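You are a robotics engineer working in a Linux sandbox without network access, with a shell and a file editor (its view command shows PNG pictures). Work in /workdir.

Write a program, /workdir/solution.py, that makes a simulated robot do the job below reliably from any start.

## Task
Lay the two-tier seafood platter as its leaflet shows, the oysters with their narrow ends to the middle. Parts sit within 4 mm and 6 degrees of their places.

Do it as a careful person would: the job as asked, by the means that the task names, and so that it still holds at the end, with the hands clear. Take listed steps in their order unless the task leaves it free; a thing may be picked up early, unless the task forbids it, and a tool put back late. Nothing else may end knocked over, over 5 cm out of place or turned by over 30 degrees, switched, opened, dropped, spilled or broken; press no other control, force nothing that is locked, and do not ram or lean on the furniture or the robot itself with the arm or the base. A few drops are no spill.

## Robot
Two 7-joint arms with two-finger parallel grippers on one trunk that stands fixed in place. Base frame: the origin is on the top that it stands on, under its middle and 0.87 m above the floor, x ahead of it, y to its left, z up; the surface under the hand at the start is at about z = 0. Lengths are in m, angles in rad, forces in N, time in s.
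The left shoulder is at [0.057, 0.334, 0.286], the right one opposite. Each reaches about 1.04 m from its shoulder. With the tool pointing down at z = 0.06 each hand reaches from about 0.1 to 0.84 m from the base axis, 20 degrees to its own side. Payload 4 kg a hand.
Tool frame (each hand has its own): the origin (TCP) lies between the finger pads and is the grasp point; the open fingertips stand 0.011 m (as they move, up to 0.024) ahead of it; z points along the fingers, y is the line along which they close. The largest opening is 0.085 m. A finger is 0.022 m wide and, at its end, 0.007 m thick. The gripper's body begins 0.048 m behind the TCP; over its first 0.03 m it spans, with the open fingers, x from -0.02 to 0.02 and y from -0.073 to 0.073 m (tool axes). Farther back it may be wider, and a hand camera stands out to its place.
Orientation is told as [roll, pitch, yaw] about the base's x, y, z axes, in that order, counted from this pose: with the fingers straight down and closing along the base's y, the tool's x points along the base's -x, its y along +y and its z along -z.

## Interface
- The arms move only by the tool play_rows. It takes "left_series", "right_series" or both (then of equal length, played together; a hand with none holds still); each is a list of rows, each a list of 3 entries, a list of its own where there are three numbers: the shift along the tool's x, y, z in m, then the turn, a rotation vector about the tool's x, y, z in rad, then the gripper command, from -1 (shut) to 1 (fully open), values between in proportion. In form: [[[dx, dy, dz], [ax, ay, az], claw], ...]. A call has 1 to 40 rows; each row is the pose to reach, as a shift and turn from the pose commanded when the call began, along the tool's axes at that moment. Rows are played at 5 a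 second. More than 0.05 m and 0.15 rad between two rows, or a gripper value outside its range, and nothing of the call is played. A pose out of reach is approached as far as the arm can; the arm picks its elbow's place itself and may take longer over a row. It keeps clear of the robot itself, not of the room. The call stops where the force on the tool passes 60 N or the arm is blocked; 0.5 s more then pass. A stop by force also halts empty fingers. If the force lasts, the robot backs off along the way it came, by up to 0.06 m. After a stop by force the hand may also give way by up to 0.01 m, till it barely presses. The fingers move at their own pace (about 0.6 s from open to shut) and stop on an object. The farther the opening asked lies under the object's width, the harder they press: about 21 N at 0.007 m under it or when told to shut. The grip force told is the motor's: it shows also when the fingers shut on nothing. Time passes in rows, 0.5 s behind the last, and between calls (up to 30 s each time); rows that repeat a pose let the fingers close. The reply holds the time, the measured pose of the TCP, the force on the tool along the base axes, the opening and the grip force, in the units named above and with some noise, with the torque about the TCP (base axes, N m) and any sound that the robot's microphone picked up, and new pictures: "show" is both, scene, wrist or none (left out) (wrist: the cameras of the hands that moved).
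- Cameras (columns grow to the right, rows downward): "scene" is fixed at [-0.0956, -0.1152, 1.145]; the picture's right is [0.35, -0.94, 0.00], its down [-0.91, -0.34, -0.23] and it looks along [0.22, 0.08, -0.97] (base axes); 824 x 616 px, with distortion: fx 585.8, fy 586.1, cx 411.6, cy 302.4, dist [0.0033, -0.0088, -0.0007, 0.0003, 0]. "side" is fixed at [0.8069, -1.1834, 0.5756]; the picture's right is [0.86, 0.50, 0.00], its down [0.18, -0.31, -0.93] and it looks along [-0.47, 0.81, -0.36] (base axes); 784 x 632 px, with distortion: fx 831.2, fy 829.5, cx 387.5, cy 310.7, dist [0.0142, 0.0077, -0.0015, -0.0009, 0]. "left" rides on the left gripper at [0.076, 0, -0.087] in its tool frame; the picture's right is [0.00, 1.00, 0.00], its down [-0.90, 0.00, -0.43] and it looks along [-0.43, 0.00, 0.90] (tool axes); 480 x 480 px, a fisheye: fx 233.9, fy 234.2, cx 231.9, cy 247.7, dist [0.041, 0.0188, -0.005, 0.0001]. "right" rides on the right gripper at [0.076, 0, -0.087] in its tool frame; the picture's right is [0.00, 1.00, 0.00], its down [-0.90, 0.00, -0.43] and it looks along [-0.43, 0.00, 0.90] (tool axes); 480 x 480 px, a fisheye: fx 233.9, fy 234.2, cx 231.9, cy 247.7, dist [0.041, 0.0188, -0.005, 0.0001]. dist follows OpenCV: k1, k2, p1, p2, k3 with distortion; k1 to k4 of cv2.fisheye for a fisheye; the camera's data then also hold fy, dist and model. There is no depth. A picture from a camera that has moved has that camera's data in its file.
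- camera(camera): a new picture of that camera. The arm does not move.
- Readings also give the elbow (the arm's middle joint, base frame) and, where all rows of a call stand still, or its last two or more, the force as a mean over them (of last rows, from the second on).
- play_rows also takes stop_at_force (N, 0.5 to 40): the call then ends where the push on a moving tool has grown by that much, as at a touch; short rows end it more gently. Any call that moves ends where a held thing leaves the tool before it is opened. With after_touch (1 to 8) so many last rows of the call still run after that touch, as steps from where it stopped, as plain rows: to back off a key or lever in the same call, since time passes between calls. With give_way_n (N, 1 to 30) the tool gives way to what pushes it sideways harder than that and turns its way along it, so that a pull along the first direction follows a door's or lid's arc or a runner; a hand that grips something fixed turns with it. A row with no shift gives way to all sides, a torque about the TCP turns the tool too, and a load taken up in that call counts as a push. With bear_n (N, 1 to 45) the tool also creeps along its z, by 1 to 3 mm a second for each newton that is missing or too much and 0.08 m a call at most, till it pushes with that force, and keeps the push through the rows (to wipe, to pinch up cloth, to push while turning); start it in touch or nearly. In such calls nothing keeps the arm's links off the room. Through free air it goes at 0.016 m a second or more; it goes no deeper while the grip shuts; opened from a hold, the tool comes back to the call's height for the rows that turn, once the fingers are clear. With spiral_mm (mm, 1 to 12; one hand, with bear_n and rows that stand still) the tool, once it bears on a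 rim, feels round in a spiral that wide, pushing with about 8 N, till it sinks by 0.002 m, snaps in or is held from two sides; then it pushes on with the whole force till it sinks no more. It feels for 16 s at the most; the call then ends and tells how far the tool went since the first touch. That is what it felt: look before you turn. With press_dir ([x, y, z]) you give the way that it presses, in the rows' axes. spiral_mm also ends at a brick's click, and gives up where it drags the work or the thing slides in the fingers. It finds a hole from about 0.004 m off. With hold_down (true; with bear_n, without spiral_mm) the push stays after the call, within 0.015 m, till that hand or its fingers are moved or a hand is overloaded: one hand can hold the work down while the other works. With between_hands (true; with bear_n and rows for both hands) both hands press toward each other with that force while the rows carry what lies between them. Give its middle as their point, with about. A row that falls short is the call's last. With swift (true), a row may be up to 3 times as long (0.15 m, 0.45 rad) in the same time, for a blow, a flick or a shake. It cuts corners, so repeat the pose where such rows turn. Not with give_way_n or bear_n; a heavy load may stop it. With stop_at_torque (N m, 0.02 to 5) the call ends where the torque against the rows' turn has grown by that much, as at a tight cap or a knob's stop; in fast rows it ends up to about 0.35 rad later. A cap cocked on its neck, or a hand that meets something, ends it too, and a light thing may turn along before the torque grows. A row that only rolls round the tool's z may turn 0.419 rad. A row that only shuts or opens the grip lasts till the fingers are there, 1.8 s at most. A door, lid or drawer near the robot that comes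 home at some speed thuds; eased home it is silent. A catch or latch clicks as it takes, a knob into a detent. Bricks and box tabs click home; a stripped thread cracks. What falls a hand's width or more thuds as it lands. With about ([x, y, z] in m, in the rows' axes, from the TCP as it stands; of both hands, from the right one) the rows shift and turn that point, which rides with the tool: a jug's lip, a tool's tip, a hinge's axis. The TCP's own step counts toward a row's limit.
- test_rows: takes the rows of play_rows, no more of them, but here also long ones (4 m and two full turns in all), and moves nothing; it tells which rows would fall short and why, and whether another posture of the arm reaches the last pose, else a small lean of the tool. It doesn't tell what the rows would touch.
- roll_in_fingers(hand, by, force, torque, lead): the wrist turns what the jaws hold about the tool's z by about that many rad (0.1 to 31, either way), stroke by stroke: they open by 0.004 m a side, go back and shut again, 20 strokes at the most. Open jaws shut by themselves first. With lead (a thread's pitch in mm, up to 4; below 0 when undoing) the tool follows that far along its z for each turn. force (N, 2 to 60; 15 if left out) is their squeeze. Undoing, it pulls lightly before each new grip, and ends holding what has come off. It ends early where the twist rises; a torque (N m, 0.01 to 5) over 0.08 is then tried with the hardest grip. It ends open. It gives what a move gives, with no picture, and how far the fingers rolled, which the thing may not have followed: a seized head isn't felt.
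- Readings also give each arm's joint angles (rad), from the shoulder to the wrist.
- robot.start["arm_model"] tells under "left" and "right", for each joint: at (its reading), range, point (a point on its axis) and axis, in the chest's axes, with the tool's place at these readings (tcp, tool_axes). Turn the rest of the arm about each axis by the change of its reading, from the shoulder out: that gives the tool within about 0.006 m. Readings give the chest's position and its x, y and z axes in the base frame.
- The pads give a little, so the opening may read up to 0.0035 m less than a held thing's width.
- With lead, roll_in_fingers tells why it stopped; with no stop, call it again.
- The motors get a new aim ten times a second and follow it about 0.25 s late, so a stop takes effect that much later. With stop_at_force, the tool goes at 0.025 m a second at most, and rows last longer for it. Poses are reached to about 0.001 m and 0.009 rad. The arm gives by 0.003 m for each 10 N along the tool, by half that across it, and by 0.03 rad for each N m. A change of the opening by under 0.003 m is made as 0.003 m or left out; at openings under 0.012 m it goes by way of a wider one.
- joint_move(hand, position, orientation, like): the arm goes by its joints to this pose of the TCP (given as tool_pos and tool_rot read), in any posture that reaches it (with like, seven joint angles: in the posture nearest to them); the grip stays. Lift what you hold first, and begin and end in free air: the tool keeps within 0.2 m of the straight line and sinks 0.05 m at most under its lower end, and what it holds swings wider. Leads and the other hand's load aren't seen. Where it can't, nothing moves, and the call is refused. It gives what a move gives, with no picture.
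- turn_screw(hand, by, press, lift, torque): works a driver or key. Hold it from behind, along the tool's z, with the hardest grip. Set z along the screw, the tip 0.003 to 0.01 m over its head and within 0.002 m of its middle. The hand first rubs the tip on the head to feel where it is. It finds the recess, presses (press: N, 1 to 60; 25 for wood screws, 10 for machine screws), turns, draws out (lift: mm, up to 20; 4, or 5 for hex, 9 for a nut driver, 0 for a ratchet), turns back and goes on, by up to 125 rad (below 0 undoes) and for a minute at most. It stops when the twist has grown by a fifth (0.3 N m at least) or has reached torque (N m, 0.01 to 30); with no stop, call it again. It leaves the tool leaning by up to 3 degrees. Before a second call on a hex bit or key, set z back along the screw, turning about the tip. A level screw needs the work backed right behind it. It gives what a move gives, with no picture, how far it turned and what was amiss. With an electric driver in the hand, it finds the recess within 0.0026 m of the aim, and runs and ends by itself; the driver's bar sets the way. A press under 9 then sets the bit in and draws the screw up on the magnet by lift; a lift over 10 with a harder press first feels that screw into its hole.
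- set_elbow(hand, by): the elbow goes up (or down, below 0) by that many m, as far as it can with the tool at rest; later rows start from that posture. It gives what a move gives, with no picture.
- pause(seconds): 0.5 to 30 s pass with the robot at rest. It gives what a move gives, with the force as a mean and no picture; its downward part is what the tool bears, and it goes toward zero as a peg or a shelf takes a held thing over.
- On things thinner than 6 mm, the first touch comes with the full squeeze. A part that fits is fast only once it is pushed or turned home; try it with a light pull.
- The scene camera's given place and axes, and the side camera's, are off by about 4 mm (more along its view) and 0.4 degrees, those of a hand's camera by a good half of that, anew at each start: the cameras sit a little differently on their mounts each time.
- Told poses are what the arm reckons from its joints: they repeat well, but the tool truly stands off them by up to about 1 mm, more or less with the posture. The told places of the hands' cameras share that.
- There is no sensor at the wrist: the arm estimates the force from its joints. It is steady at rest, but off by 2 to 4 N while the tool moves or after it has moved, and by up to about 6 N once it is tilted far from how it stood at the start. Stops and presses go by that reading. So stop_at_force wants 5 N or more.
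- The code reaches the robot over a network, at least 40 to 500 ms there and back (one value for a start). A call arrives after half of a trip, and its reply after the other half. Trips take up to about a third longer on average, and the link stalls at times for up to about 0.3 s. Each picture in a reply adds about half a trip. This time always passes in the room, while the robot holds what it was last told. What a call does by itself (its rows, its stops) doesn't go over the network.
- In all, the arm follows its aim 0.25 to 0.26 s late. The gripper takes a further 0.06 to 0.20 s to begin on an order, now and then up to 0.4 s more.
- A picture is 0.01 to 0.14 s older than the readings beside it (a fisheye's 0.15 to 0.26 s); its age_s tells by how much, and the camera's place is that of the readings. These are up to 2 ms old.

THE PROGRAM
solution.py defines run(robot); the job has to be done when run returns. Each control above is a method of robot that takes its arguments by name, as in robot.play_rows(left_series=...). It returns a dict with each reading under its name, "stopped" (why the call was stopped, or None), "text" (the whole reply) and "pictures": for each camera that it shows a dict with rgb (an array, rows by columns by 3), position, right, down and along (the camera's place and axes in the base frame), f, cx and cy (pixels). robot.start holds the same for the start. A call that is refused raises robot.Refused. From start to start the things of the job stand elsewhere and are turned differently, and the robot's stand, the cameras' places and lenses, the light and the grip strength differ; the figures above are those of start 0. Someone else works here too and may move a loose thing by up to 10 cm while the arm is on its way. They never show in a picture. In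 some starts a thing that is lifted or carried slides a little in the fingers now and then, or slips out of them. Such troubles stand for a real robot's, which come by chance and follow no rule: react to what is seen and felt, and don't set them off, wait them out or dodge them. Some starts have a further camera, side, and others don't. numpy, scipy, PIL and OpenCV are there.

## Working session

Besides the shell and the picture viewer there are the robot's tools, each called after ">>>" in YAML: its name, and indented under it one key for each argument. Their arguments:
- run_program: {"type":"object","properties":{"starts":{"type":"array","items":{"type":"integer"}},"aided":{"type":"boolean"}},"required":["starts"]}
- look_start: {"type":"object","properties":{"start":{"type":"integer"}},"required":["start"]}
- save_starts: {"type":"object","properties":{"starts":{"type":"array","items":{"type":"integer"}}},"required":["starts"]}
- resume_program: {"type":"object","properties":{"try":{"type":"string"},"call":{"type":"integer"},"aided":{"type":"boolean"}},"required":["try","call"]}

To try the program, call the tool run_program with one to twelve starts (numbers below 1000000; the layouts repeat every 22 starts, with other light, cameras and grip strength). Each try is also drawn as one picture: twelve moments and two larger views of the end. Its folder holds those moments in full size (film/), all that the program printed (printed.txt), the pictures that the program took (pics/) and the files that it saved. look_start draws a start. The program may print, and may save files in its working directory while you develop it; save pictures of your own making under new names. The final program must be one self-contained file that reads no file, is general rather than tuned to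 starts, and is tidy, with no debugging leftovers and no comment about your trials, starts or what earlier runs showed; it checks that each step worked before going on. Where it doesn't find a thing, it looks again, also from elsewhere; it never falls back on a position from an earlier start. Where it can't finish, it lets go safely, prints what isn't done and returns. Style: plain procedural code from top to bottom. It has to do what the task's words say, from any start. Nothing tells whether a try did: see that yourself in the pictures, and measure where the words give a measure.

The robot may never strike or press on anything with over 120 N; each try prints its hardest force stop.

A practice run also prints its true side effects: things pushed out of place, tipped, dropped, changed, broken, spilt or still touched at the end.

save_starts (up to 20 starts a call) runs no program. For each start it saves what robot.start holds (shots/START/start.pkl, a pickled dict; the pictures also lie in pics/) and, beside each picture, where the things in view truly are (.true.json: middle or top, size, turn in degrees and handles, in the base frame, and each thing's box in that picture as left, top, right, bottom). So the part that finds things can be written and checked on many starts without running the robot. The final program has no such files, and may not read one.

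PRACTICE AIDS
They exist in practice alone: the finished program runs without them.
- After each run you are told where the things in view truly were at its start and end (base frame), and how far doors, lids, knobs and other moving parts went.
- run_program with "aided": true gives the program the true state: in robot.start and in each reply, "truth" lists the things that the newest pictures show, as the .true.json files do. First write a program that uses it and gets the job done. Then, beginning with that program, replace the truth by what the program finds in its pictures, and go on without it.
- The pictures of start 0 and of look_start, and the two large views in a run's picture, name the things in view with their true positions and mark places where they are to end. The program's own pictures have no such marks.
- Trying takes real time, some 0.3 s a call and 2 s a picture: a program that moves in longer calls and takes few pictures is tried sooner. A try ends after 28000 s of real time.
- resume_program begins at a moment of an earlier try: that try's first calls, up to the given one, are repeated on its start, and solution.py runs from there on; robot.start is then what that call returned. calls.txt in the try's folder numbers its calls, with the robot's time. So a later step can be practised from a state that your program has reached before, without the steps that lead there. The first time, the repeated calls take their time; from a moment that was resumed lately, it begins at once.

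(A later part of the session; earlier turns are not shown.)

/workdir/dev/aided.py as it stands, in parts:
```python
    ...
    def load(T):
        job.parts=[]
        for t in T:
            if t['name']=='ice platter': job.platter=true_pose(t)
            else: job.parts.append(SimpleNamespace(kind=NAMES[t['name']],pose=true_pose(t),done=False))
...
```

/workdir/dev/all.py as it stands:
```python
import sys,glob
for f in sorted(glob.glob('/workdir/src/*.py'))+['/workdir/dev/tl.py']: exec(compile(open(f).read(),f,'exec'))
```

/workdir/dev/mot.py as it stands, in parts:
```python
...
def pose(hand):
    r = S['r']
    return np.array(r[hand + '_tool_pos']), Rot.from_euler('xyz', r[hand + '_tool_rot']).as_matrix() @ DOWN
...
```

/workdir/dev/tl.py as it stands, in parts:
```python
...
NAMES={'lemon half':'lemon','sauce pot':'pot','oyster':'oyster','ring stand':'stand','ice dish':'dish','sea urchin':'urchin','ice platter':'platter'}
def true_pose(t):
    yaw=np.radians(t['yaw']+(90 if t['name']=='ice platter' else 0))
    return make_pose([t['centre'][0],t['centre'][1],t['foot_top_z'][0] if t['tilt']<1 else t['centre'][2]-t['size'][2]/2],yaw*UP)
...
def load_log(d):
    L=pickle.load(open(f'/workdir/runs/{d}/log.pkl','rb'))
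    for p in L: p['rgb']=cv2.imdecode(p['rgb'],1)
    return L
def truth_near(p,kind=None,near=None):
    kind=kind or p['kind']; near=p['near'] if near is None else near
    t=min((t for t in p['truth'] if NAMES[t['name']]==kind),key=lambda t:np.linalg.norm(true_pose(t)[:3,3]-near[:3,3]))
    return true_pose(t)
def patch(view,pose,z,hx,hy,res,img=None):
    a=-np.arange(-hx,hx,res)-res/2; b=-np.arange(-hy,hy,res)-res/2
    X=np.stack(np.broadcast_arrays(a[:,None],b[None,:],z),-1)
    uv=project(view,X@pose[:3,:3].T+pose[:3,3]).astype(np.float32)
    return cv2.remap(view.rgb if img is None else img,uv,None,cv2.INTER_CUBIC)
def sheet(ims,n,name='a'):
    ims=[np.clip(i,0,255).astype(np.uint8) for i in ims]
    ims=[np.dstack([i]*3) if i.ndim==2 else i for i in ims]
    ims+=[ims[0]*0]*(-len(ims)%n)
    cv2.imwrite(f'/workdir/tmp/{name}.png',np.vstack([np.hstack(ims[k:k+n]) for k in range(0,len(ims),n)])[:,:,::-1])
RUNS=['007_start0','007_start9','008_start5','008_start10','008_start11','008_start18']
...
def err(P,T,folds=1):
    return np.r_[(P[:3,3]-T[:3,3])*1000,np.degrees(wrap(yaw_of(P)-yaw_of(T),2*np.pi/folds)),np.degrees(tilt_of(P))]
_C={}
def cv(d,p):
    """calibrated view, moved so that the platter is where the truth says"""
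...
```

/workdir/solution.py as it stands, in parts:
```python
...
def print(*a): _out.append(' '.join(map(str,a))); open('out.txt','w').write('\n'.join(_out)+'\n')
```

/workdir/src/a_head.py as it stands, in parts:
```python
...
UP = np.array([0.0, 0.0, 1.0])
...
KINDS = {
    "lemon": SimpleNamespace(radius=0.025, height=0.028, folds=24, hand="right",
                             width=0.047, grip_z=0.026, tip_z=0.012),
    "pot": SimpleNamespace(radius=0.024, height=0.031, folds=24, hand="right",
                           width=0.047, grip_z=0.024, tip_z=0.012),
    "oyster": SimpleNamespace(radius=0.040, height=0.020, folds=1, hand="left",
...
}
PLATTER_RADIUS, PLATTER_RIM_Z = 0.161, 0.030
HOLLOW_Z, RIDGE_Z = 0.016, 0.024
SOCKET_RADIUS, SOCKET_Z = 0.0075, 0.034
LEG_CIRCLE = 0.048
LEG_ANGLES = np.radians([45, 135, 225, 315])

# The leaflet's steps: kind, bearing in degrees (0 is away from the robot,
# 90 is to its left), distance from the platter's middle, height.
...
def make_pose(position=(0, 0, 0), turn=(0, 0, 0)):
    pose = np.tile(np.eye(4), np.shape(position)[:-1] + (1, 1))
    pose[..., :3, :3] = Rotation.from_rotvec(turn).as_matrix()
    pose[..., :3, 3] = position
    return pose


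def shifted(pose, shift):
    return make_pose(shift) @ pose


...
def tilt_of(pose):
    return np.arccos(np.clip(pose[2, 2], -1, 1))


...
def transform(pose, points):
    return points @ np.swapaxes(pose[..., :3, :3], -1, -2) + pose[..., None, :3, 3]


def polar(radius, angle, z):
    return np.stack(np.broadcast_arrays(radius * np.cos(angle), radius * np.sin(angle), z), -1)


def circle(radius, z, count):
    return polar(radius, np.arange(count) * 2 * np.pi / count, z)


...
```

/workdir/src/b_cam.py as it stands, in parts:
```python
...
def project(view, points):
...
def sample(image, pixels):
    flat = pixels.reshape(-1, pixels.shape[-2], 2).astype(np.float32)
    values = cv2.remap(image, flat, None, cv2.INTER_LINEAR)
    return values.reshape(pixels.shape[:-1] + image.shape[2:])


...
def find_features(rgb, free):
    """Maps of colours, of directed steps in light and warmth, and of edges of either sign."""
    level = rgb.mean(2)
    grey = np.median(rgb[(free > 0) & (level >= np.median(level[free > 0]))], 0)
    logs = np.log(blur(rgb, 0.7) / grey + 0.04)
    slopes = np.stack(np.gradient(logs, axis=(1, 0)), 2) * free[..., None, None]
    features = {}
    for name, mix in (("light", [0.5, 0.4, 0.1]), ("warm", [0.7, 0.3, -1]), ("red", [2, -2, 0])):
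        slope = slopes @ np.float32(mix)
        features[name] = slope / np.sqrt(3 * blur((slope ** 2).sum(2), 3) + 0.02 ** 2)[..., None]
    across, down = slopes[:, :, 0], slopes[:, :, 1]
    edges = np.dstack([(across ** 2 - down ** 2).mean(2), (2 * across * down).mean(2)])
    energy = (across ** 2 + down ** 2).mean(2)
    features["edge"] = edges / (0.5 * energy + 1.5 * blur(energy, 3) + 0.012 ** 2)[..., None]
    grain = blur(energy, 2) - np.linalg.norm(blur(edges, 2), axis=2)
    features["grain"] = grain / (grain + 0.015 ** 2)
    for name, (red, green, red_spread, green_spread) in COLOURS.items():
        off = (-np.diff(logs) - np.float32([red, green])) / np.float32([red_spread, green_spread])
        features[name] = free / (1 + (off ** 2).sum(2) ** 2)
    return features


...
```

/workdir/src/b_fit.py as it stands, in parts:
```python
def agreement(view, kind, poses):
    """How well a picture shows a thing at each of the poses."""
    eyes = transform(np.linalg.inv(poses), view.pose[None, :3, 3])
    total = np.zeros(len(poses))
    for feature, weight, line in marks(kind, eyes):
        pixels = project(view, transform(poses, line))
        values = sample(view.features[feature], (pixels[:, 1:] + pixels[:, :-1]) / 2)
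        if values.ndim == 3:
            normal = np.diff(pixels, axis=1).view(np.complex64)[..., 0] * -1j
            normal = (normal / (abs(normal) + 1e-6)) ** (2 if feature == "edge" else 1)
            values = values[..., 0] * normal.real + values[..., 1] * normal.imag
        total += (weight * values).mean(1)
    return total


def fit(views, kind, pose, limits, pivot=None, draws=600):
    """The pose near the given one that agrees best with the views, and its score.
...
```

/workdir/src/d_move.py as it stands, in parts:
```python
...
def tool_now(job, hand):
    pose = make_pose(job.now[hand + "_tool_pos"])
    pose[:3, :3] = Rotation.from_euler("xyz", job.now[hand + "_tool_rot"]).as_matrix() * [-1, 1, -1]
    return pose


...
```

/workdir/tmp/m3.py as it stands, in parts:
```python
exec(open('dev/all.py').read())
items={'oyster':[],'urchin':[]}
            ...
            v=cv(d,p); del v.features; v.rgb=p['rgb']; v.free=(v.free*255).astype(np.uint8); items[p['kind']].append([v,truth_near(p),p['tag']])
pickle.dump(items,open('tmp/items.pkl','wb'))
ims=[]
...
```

View /workdir/tmp/a.png

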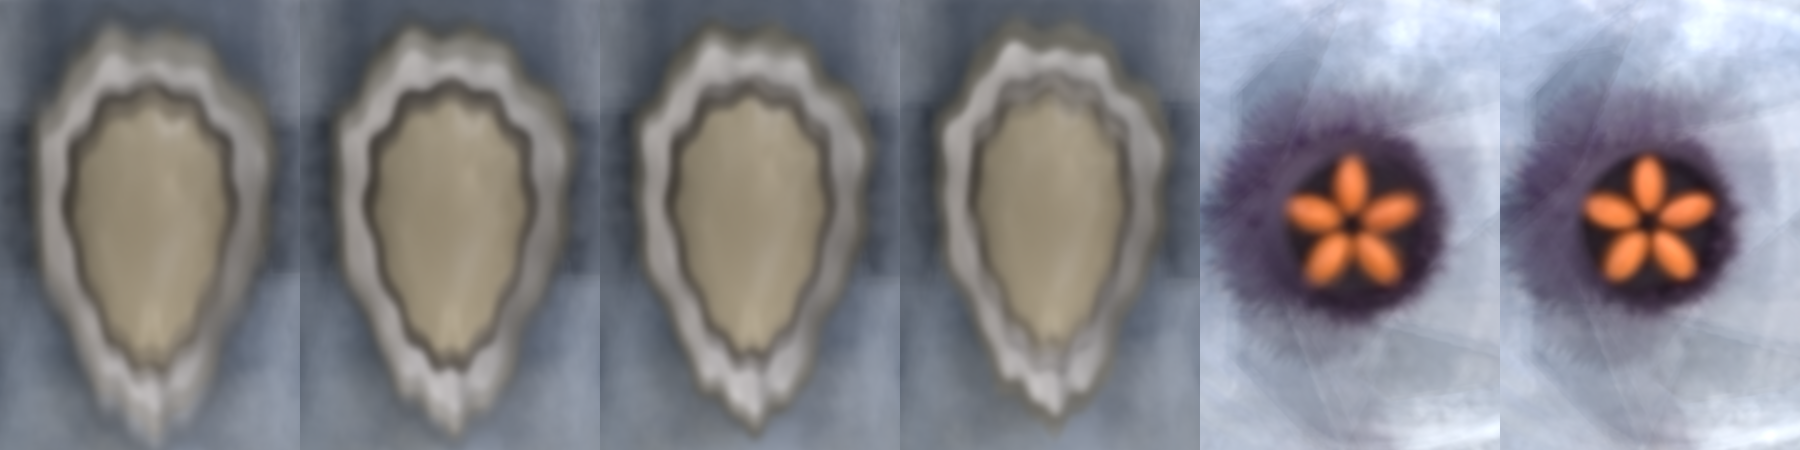

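```bash
cd /workdir && cat > tmp/m4.py <<'E'
exec(open('dev/all.py').read())
from scipy.optimize import least_squares
from scipy.spatial import cKDTree
items=pickle.load(open('tmp/items.pkl','rb'))['oyster']
res=0.0002
def mean(z):
    A=0;W=0
    for v,T,tag in items:
        im=patch(v,T,z,0.045,0.03,res).astype(np.float32); w=patch(v,T,z,0.045,0.03,res,v.free)[...,None]/255
        A=A+w*im/im[150:300,100:200].mean(); W=W+w
    return (A/W).astype(np.float32)
def px(xy): return np.stack([(0.03-xy[...,1])/res-.5,(0.045-xy[...,0])/res-.5],-1)
t=np.arange(180)*2*np.pi/180
base=np.stack([0.0285*np.cos(t),0.016*np.sin(t)*(1+0.22*np.cos(t))],-1)
def trace(M,lo,hi,mode):
    s=np.linspace(lo,hi,120); g=sample(M.mean(2),px(base[:,None]*s[:,None]))
    if mode: g=np.gradient(g,axis=1)
    g=cv2.GaussianBlur(g,(0,0),sigmaX=2,sigmaY=0.5)
    return base*s[g.argmin(1)][:,None]
for it in range(2):
    M=mean(0.016); line=trace(M,0.85,1.18,0); M2=mean(0.0195); outer=trace(M2,1.2,1.55,1)
    def offs(c,d):
        tn=np.roll(c,-3,0)-np.roll(c,3,0); n=tn[:,::-1]*[1,-1]/np.linalg.norm(tn,axis=1,keepdims=True); return c+d*n
    cl=lambda c,z:np.c_[np.vstack([c[::3],c[:1]]),np.full(61,z)]
    MK=[('light',0.4,cl(offs(line,-0.001),0.016)),('light',-0.4,cl(offs(line,0.001),0.016)),('light',0.3,cl(outer,0.0195))]
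    marks=lambda k,e:MK
    if it==0:
      E=[]
      for item in items:
        v,T,tag=item; v.features=find_features(v.rgb.astype(np.float32),v.free/np.float32(255))
        P,sc=fit([v],'oyster',T,[.003,.003,0,0,0,.06],draws=150); del v.features; E.append(np.r_[(np.linalg.inv(T)@P)[:2,3]*1000,err(P,T)[3],sc]); item[1]=P
      E=np.array(E); print(E.mean(0),E.std(0))
ims=[]
for c,Mi in ((line,M),(outer,M2)):
    tt=np.linspace(0,2*np.pi,3000); best=[]
    def curve(p,n,m):
        w=1+p[4]*np.cos(n*tt)+p[5]*np.sin(n*tt)+p[6]*np.cos(m*tt)+p[7]*np.sin(m*tt)
        return np.stack([p[3]+p[0]*np.cos(tt)*w,p[8]+p[1]*np.sin(tt)*(1+p[2]*np.cos(tt))*w],-1)
    for n in range(7,19):
        r=least_squares(lambda p:np.r_[cKDTree(curve(p,n,5)).query(c*1000)[0],p[6:8]*1e3],[28,16,.2,0,.01,.01,0,0,0] if c is line else [37,22,.2,0,.01,.01,0,0,0]); best.append((r.cost,n,r.x))
    best.sort(key=lambda b:b[0]); print([(round(np.sqrt(b[0]/90),2),b[1]) for b in best[:4]],best[0][2])
    im=cv2.resize(np.clip(Mi*140,0,255).astype(np.uint8),None,fx=2,fy=2)
    cv2.polylines(im,[(px(c)*2+.5).astype(np.int32)],True,(255,0,0)); cv2.polylines(im,[(px(curve(best[0][2],best[0][1],5)/1000)*2+.5).astype(np.int32)],True,(0,255,0)); ims.append(im)
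sheet(ims,2)
E
python3 tmp/m4.py && echo ok
```

```text
[ 0.129  0.038 -0.013  0.688] [0.779 0.542 0.542 0.084]
[(np.float64(0.21), 13), (np.float64(0.46), 15), (np.float64(0.49), 14), (np.float64(0.5), 10)] [27.883 15.353  0.266 -0.267  0.032  0.002  0.     0.    -0.191]
[(np.float64(0.61), 9), (np.float64(0.73), 17), (np.float64(0.8), 18), (np.float64(0.8), 10)] [35.898 20.302  0.316 -0.614 -0.031  0.002  0.     0.    -0.186]
ok
```

View /workdir/tmp/a.png

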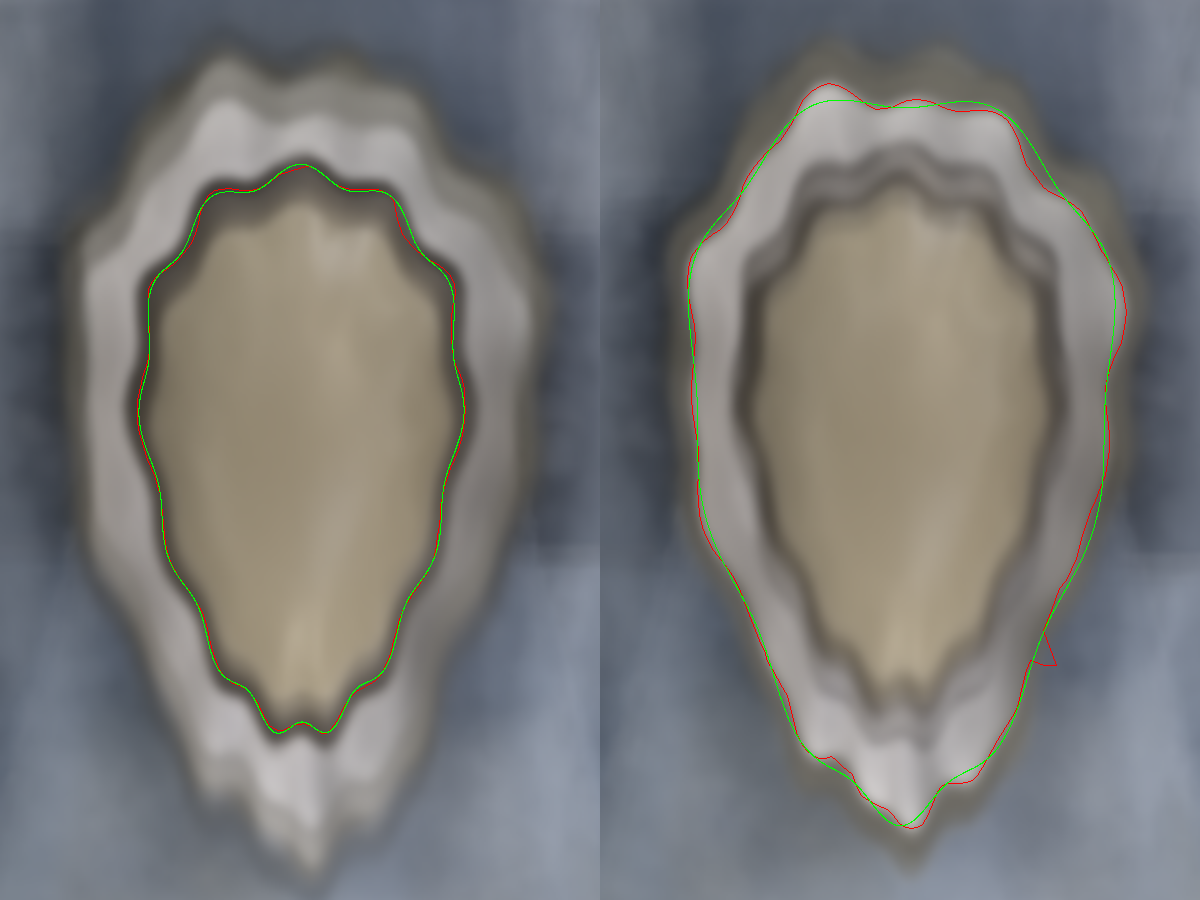

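```bash
cd /workdir && cat > src/b_dmarks.py <<'E'
# ---------------------------------------------------- what things look like

def loop(radius, z, count=36):
    return polar(radius, np.linspace(0, 2 * np.pi, count + 1), z)


def shell_line(length, width, z, waves=13, depth=0.032):
    angle = np.linspace(0, 2 * np.pi, 53)
    line = polar(1 + depth * np.cos(waves * angle), angle, 1) * [length, width, z]
    line[:, 1] *= 1 + 0.28 * np.cos(angle)
    return line


def facing(radius, eyes, count=36):
    """Which pieces of an upright round wall turn their outside to the eye."""
    return eyes[:, 0] @ polar(1, (np.arange(count) + 0.5) * 2 * np.pi / count, 0).T > radius


def leg_line(angle, eyes):
    foot = polar(LEG_CIRCLE, angle, 0)
    aside = np.cross(eyes - foot, UP)
    aside *= 0.0025 / np.linalg.norm(aside, axis=-1, keepdims=True)
    axis = foot + np.outer(np.linspace(0, 0.08, 9), UP)
    return np.concatenate([axis[::-1] + aside, axis - aside], 1)


def marks(kind, eyes):
    """Lines on a thing as (feature, weight, points); the first two look the same at any turn.

    A directed feature counts as positive where it rises towards the inside of its line.
    """
    if kind == "lemon":
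        return [("yellow", 0.25, loop(0.013, 0.028, 12)), ("warm", 0.25, loop(0.0253, 0.028)),
                ("warm", 0.4, loop(0.019, 0.028)), ("warm", -0.35, loop(0.023, 0.028))]
    if kind == "pot":
        return [("pink", 0.35, loop(0.013, 0.029, 12)), ("red", 0.35, loop(0.0207, 0.029)),
                ("light", -0.5, loop(0.0213, 0.031)), ("edge", 0.15, loop(0.024, 0.031))]
    if kind == "urchin":
        star = loop(0.0142 * abs(np.cos(np.linspace(0, 5 * np.pi, 81))) ** 0.7, 0.025, 80)
        return [("orange", 0.35, loop(0.006, 0.025, 12)), ("warm", 0.2, loop(0.013, 0.025)), ("light", 0.8, star)]
    if kind == "oyster":
        return [("beige", 0.25, loop(0.009, 0.018, 12)), ("beige", -0.15, loop(0.04, 0.018, 24)),
                ("light", 0.4, shell_line(0.0266, 0.0142, 0.016)), ("light", -0.45, shell_line(0.029, 0.0165, 0.016)),
                ("light", 0.2, shell_line(0.0359, 0.0203, 0.0195, 9, -0.031))]
    if kind == "dish":
        return [("grain", 0.3, loop(np.linspace(0.04, 0.065, 25), 0.018, 24)), ("grain", -0.1, loop(0.088, 0.018, 24)),
                ("edge", 0.5, loop(0.0755, 0.034, 72)), ("edge", 0.4, loop(0.0785, 0.034, 72)),
                ("edge", 0.3 * ~facing(0.0755, eyes), loop(0.0755, 0.017)),
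                ("edge", 0.3 * facing(0.0785, eyes), loop(0.0785, 0.01))]
    if kind == "stand":
        return [("edge", 0.4, loop(0.045, 0.1)), ("edge", 0.35, loop(0.0512, 0.1)),
                ("edge", 0.3 * ~facing(0.045, eyes), loop(0.045, 0.088)),
                ("edge", 0.3 * facing(0.051, eyes), loop(0.0512, 0.088)),
                *(("edge", 0.15, leg_line(angle, eyes)) for angle in LEG_ANGLES)]
    socket = [("brass", 0.3, loop(0.005, 0, 8)), ("warm", 0.4, loop(SOCKET_RADIUS, 0, 20)),
              ("light", -0.5, loop(0.0058, 0, 20))]
    if kind == "socket":
        return socket
    ridges = np.cos(10 * (np.arange(60) + 0.5) * np.pi / 30)
    return [("grain", 0.2, loop(0.14, RIDGE_Z)), ("brass", 0.5, loop(LEG_CIRCLE, SOCKET_Z)),
            ("edge", 0.15, loop(0.158, PLATTER_RIM_Z, 90)), ("edge", 0.15, loop(PLATTER_RADIUS, PLATTER_RIM_Z, 90)),
            ("level", 0.4 * ridges, loop(0.13, RIDGE_Z, 60)),
            *((feature, weight / 6, line + at) for at in SOCKETS for feature, weight, line in socket)]


E
python3 - <<'E'
s=open('/workdir/src/a_head.py').read()
s=s.replace("PLATTER_RADIUS, PLATTER_RIM_Z = 0.161, 0.030","PLATTER_RADIUS, PLATTER_RIM_Z = 0.1643, 0.031")
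s=s.replace("LEG_ANGLES = np.radians([45, 135, 225, 315])\n","LEG_ANGLES = np.radians([45, 135, 225, 315])\nSOCKETS = np.array([[LEG_CIRCLE * np.cos(at), LEG_CIRCLE * np.sin(at), SOCKET_Z] for at in LEG_ANGLES])\n")
s=s.replace("from scipy.optimize import least_squares\n","")
open('/workdir/src/a_head.py','w').write(s)
s=open('/workdir/src/b_cam.py').read()
s=s.replace("    features = {}\n","    features = {\"level\": np.tanh(logs[..., 0]) * free}\n")
open('/workdir/src/b_cam.py','w').write(s)
s=open('/workdir/src/b_fit.py').read()
s=s.replace("def agreement(view, kind, poses):","def agreement(view, kind, poses, count=None):").replace("in marks(kind, eyes):","in marks(kind, eyes)[:count]:")
open('/workdir/src/b_fit.py','w').write(s)
E
cat > tmp/f1.py <<'E'
exec(open('dev/all.py').read())
np.set_printoptions(precision=2)
R={}; rng=np.random.default_rng(1)
for d in RUNS:
    for i,p in enumerate(load_log(d)):
        k=p['kind']
        if k is None or p['tag']=='lost' or (sys.argv[1:] and k not in sys.argv[1:]): continue
        v=cv(d,p); T=truth_near(p); folds=KINDS[k].folds; t0=time.time()
        turn=0 if folds>10 else 0.2
        S=shifted(T,np.r_[rng.uniform(-.004,.004,2),0])@make_pose(turn=rng.uniform(-.5,.5)*turn*UP)
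        P,sc=fit([v],k,S,[.01,.01,0,0,0,turn])
        R.setdefault((k,p['tag']),[]).append(np.r_[np.linalg.norm(err(P,T)[:2]),abs(err(P,T,folds)[3]),sc,time.time()-t0])
        if p['tag'] in('above','placed'):
            Ps=_C[d][1]; T=Ps[p['cam']].copy(); T[:3,3]=(Ps['left'][:3,3]+Ps['right'][:3,3])/2*[1,1,0]; t0=time.time()
            P,sc=fit([v],'platter',T,[.005,.005,0,0,0,0.02],draws=200)
            R.setdefault(('platter',k),[]).append(np.r_[np.linalg.norm(err(P,T)[:2]),abs(err(P,T,folds)[3]),sc,time.time()-t0])
for k in sorted(R):
    A=np.array(R[k]); print(k,len(A),'mean',A.mean(0),'max',A.max(0)[:2],'minscore %.2f'%A[:,2].min())
E
python3 tmp/f1.py
```

```text
('dish', 'above') 6 mean [2.53 0.   0.45 0.03] max [4.04 0.  ] minscore 0.40
('dish', 'high') 6 mean [0.83 0.   0.83 0.02] max [1.19 0.  ] minscore 0.77
('dish', 'lifted') 6 mean [2.39 0.   0.43 0.03] max [3.66 0.  ] minscore 0.36
('dish', 'low') 6 mean [0.85 0.   0.7  0.03] max [1.34 0.  ] minscore 0.60
('dish', 'placed') 6 mean [0.89 0.   0.6  0.03] max [1.2 0. ] minscore 0.51
('lemon', 'above') 12 mean [0.78 0.   0.72 0.02] max [1.41 0.  ] minscore 0.52
('lemon', 'high') 13 mean [0.74 0.   0.82 0.02] max [1.39 0.  ] minscore 0.61
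('lemon', 'lifted') 13 mean [0.69 0.   0.73 0.02] max [1.45 0.  ] minscore 0.57
('lemon', 'low') 13 mean [0.74 0.   0.99 0.02] max [1.31 0.  ] minscore 0.90
('lemon', 'placed') 12 mean [0.68 0.   0.94 0.02] max [1.17 0.  ] minscore 0.88
('oyster', 'above') 36 mean [0.88 0.81 0.8  0.03] max [ 2.93 13.3 ] minscore 0.40
('oyster', 'high') 38 mean [1.11 0.51 0.69 0.03] max [1.89 2.16] minscore 0.51
('oyster', 'lifted') 36 mean [0.99 0.5  0.85 0.03] max [4.29 2.13] minscore 0.55
('oyster', 'low') 38 mean [1.02 0.62 0.86 0.03] max [2.15 1.99] minscore 0.74
('oyster', 'placed') 36 mean [0.79 0.54 0.87 0.03] max [1.87 1.51] minscore 0.73
('platter', 'dish') 12 mean [0.71 0.27 0.32 0.06] max [1.16 0.56] minscore 0.26
('platter', 'lemon') 24 mean [0.44 0.14 0.64 0.06] max [0.84 0.42] minscore 0.18
('platter', 'oyster') 72 mean [0.73 0.14 0.66 0.06] max [2.85 0.6 ] minscore 0.33
('platter', 'pot') 24 mean [0.51 0.14 0.68 0.06] max [0.94 0.37] minscore 0.32
('platter', 'stand') 12 mean [0.47 0.18 0.7  0.06] max [0.83 0.42] minscore 0.46
('platter', 'urchin') 36 mean [1.07 0.34 0.31 0.06] max [5.75 1.1 ] minscore 0.27
('pot', 'above') 12 mean [0.76 0.   0.79 0.02] max [1.33 0.  ] minscore 0.71
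('pot', 'high') 12 mean [0.93 0.   1.03 0.02] max [1.7 0. ] minscore 0.87
('pot', 'lifted') 12 mean [0.93 0.   0.76 0.02] max [1.75 0.  ] minscore 0.62
('pot', 'low') 12 mean [0.97 0.   1.02 0.02] max [1.45 0.  ] minscore 0.93
('pot', 'placed') 12 mean [0.73 0.   1.04 0.02] max [1.53 0.  ] minscore 0.97
('stand', 'above') 6 mean [0.68 1.45 0.48 0.04] max [0.86 5.89] minscore 0.40
('stand', 'high') 6 mean [0.86 0.23 0.83 0.04] max [1.52 0.53] minscore 0.64
('stand', 'lifted') 6 mean [0.86 0.2  0.72 0.04] max [1.93 0.59] minscore 0.57
('stand', 'low') 6 mean [0.87 0.36 0.84 0.04] max [1.16 0.61] minscore 0.68
('stand', 'placed') 6 mean [0.91 3.55 0.57 0.04] max [1.33 8.2 ] minscore 0.48
('urchin', 'above') 18 mean [0.75 0.85 0.73 0.02] max [1.46 2.29] minscore 0.59
('urchin', 'high') 18 mean [0.91 1.27 0.93 0.02] max [1.91 2.54] minscore 0.86
('urchin', 'lifted') 18 mean [1.11 0.79 0.74 0.02] max [2.24 1.69] minscore 0.57
('urchin', 'low') 18 mean [0.75 0.82 0.94 0.02] max [1.72 1.41] minscore 0.88
('urchin', 'placed') 18 mean [0.77 0.86 0.91 0.02] max [1.58 1.68] minscore 0.82
```

```bash
cd /workdir && cat >> dev/tl.py <<'E'
def overlay(v,kind,P,scale=2,im=None,col=(255,0,0)):
    if im is None: im=cv2.resize((255*(v.rgb/255)**0.8).astype(np.uint8),None,fx=scale,fy=scale,interpolation=cv2.INTER_CUBIC)
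    eyes=transform(np.linalg.inv(P[None]),v.pose[None,:3,3])
    for f,w,line in marks(kind,eyes):
        if v.features[f].ndim==3:
            px=project(v,transform(P[None],line))[0]; px=(px[1:]+px[:-1])/2
            for q,ww in zip(px,np.broadcast_to(w,(1,len(px)))[0]):
                if ww: cv2.circle(im,tuple(((q+.5)*scale-.5).round().astype(int).tolist()),1,col,-1)
    return im
def tcentre(p,kind,near):
    t=min((t for t in p['truth'] if NAMES[t['name']]==kind),key=lambda t:np.linalg.norm(true_pose(t)[:3,3]-near[:3,3]))
    return t
E
cat > tmp/f2.py <<'E'
exec(open('dev/all.py').read())
np.set_printoptions(precision=1)
R={}; ims=[]
for d in RUNS:
    for i,p in enumerate(load_log(d)):
        k=p['kind']
        if p['tag'] not in('lifted','above'): continue
        v=cv(d,p); t=tcentre(p,k,p['near']); folds=KINDS[k].folds
        tool=tool_now(SimpleNamespace(now=p['read']),p['cam'])@make_pose([0,0,0.01])
        P,sc=fit([v],k,p['near'],[.008,.004,0.008,0.08,0.3,0.2],tool,draws=1500)
        e=(transform(P,KINDS[k].height/2*UP[None])[0]-t['centre'])*1000
        row=np.r_[np.linalg.norm(e[:2]),e[2],err(P,true_pose(t),folds)[3]*(folds<10),np.degrees(tilt_of(P)),t['tilt'],sc*100]
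        R.setdefault(k,[]).append(row)
        if k in('stand','dish') or row[0]>2 or t['tilt']>3: print(d,k,p['tag'],row)
        if k in('stand','dish') and p['tag']=='above':
            c=project(v,transform(P,KINDS[k].height*UP[None]))[0]; x=0 if c[0]<240 else 400
            ims.append(cv2.resize(overlay(v,k,P)[230:790,x:x+560],(490,490),interpolation=cv2.INTER_AREA))
for k in sorted(R):
    A=np.array(R[k]); print(k,len(A),'mean',A.mean(0),'max',abs(A).max(0),'minscore %.2f'%A[:,-1].min())
sheet(ims[::2]+ims[1::2],4)
E
python3 tmp/f2.py
```

```text
007_start0 stand lifted [ 0.2 -1.1  0.1  0.4  0.  81. ]
007_start0 stand above [ 0.8 -1.1  0.3  0.9  0.  54.4]
007_start0 dish lifted [ 2.5 -2.3 -0.   1.2  2.  58.4]
007_start0 dish above [ 2.3 -2.   0.   1.   2.  58. ]
007_start0 urchin lifted [ 7.6 -8.   1.2  3.4  1.  92. ]
007_start0 urchin above [ 8.2 -8.   0.8  3.7  0.  88.8]
007_start0 urchin lifted [ 7.8 -8.6  0.1  3.1  1.  72.7]
007_start0 urchin above [ 8.2 -8.8  0.8  3.6  1.  76. ]
007_start0 urchin lifted [ 7.6 -7.9  0.6  3.4  1.  88.3]
007_start0 urchin above [ 7.9 -7.9  0.8  3.1  0.  88.1]
007_start9 lemon lifted [ 4.4 -4.3  0.   4.   0.  68.1]
007_start9 lemon above [ 4.1 -4.7  0.   5.   0.  80.1]
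007_start9 lemon lifted [ 5.  -4.5 -0.   4.8  0.  75.4]
007_start9 lemon above [ 4.7 -5.   0.   5.6  1.  79.2]
007_start9 stand lifted [ 0.1 -0.5 -0.1  0.8  1.  64.1]
007_start9 stand above [ 0.9 -0.8 -1.2  2.   1.  43.2]
007_start9 dish lifted [ 0.4  0.4 -0.   1.9  1.  45.4]
007_start9 dish above [ 1.5 -0.3 -0.   1.1  1.  45.5]
007_start9 urchin lifted [ 8.  -7.9  0.9  5.3  0.  90.4]
007_start9 urchin above [ 7.4 -8.   1.2  4.5  0.  90. ]
007_start9 urchin lifted [ 7.2 -7.4  0.9  4.5  0.  78.7]
007_start9 urchin above [ 7.1 -7.7  0.9  4.6  0.  75.7]
007_start9 urchin lifted [ 7.5 -7.7  0.3  4.   1.  82.8]
007_start9 urchin above [ 8.  -7.4  1.6  3.2  0.  79.9]
008_start5 lemon lifted [ 4.3 -3.8 -0.   3.   0.  77.8]
008_start5 lemon above [ 5.2 -4.2 -0.   3.7  0.  61.3]
008_start5 lemon lifted [ 3.4 -2.7 -0.   3.7  1.  80.6]
008_start5 lemon above [ 4.5 -3.7 -0.   4.5  1.  81.1]
008_start5 oyster lifted [ 2.1 -0.4 -0.5  1.4  0.  84.8]
008_start5 oyster above [ 2.4 -2.8 -0.4  2.3  1.  56.2]
008_start5 stand lifted [ 0.3  1.2 -0.2  0.4  1.  77.8]
008_start5 stand above [ 0.3  0.9 -0.7  1.1  0.  55.6]
008_start5 dish lifted [ 2.4 -2.1  0.   0.3  1.  48.7]
008_start5 dish above [ 0.7 -1.2  0.   0.3  0.  51.5]
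008_start5 urchin lifted [ 6.9 -7.6  0.3  4.3  1.  75.4]
008_start5 urchin above [ 6.2 -6.4  0.2  3.2  1.  80. ]
008_start5 urchin lifted [ 6.1 -6.1  0.5  3.8  0.  91.8]
008_start5 urchin above [ 5.7 -6.5  0.4  3.7  1.  89.6]
008_start5 urchin lifted [ 7.  -6.2  0.6  3.2  1.  94.2]
008_start5 urchin above [ 7.8 -7.6  1.2  3.6  1.  90.6]
008_start10 lemon lifted [ 4.  -2.8  0.   4.8  1.  79.4]
008_start10 lemon above [ 2.9 -3.2  0.   3.4  0.  73.6]
008_start10 stand lifted [ 0.6 -0.4  0.7  0.8  1.  64.9]
008_start10 stand above [ 1.7 -1.  -4.3  4.   1.  54.6]
008_start10 dish lifted [ 1.3 -4.   0.   0.7  2.  55.3]
008_start10 dish above [ 0.7 -2.2  0.   1.3  1.  52.3]
008_start10 urchin lifted [ 4.9 -6.4  1.1  3.8  0.  93.4]
008_start10 urchin above [ 5.1 -5.2  1.2  2.9  1.  87.4]
008_start10 urchin lifted [ 5.2 -5.8  0.8  4.4  0.  86.4]
008_start10 urchin above [ 6.2 -7.4 -0.   4.9  0.  87.8]
008_start10 urchin lifted [ 5.2 -6.4  0.9  3.6  1.  94.9]
008_start10 urchin above [ 4.8 -6.2  1.1  3.2  1.  89.4]
008_start11 lemon above [ 2.7 -2.4  0.   3.2  0.  84.5]
008_start11 oyster above [ 0.  -1.3  1.2  4.6  4.  94.1]
008_start11 stand lifted [ 0.6  0.4 -0.   0.3  0.  91.4]
008_start11 stand above [ 0.5 -0.1 -0.5  0.5  0.  54.7]
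008_start11 dish lifted [ 1.3 -1.8  0.   2.   2.  57. ]
008_start11 dish above [ 0.7 -1.5  0.   1.9  2.  57.8]
008_start11 urchin lifted [ 4.8 -4.3  1.3  2.9  1.  80.1]
008_start11 urchin above [ 4.3 -4.7  1.5  2.2  1.  80.7]
008_start11 urchin lifted [ 4.5 -6.1  1.8  2.5  1.  86.3]
008_start11 urchin above [ 5.6 -5.6  1.5  3.1  0.  89.5]
008_start11 urchin lifted [ 2.7 -4.7  0.7  1.   0.  91.2]
008_start11 urchin above [ 5.6 -5.5  0.8  2.2  0.  89.8]
008_start18 pot above [ 2.3 -1.8 -0.   3.   0.  85.1]
008_start18 stand lifted [ 1.5 -0.8  0.3  0.4  1.  82.2]
008_start18 stand above [ 1.2  0.2 -1.6  0.9  0.  52.1]
008_start18 dish lifted [ 3.1 -2.8 -0.   1.2  2.  61.9]
008_start18 dish above [ 2.  -2.2 -0.   1.5  2.  66. ]
008_start18 urchin lifted [ 5.5 -7.9  0.1  4.3  1.  78.9]
008_start18 urchin above [ 4.8 -6.6 -0.1  2.6  1.  84.7]
008_start18 urchin lifted [ 5.  -7.3  0.6  3.6  1.  87.5]
008_start18 urchin above [ 5.6 -8.  -0.4  3.5  1.  92.3]
008_start18 urchin lifted [ 4.9 -7.1  0.7  2.2  1.  93.9]
008_start18 urchin above [ 5.8 -7.5 -0.   2.4  1.  86.4]
dish 12 mean [ 1.6 -1.8  0.   1.2  1.5 54.8] max [ 3.1  4.   0.   2.   2.  66. ] minscore 45.41
lemon 25 mean [ 2.3 -2.8  0.   3.4  0.5 78.8] max [ 5.2  5.   0.   5.6  3.  87.2] minscore 61.34
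oyster 72 mean [ 1.  -0.7  0.1  1.3  0.5 84.7] max [ 2.4  5.5  1.5  5.1  4.  96.8] minscore 45.59
pot 24 mean [ 1.  -0.8  0.   1.2  0.4 81.3] max [ 2.3  1.9  0.   3.   1.  92.2] minscore 64.17
stand 12 mean [ 0.7 -0.3 -0.6  1.   0.5 64.7] max [ 1.7  1.2  4.3  4.   1.  91.4] minscore 43.21
urchin 36 mean [ 6.2 -6.9  0.7  3.4  0.6 86.3] max [ 8.2  8.8  1.8  5.3  1.  94.9] minscore 72.68
```

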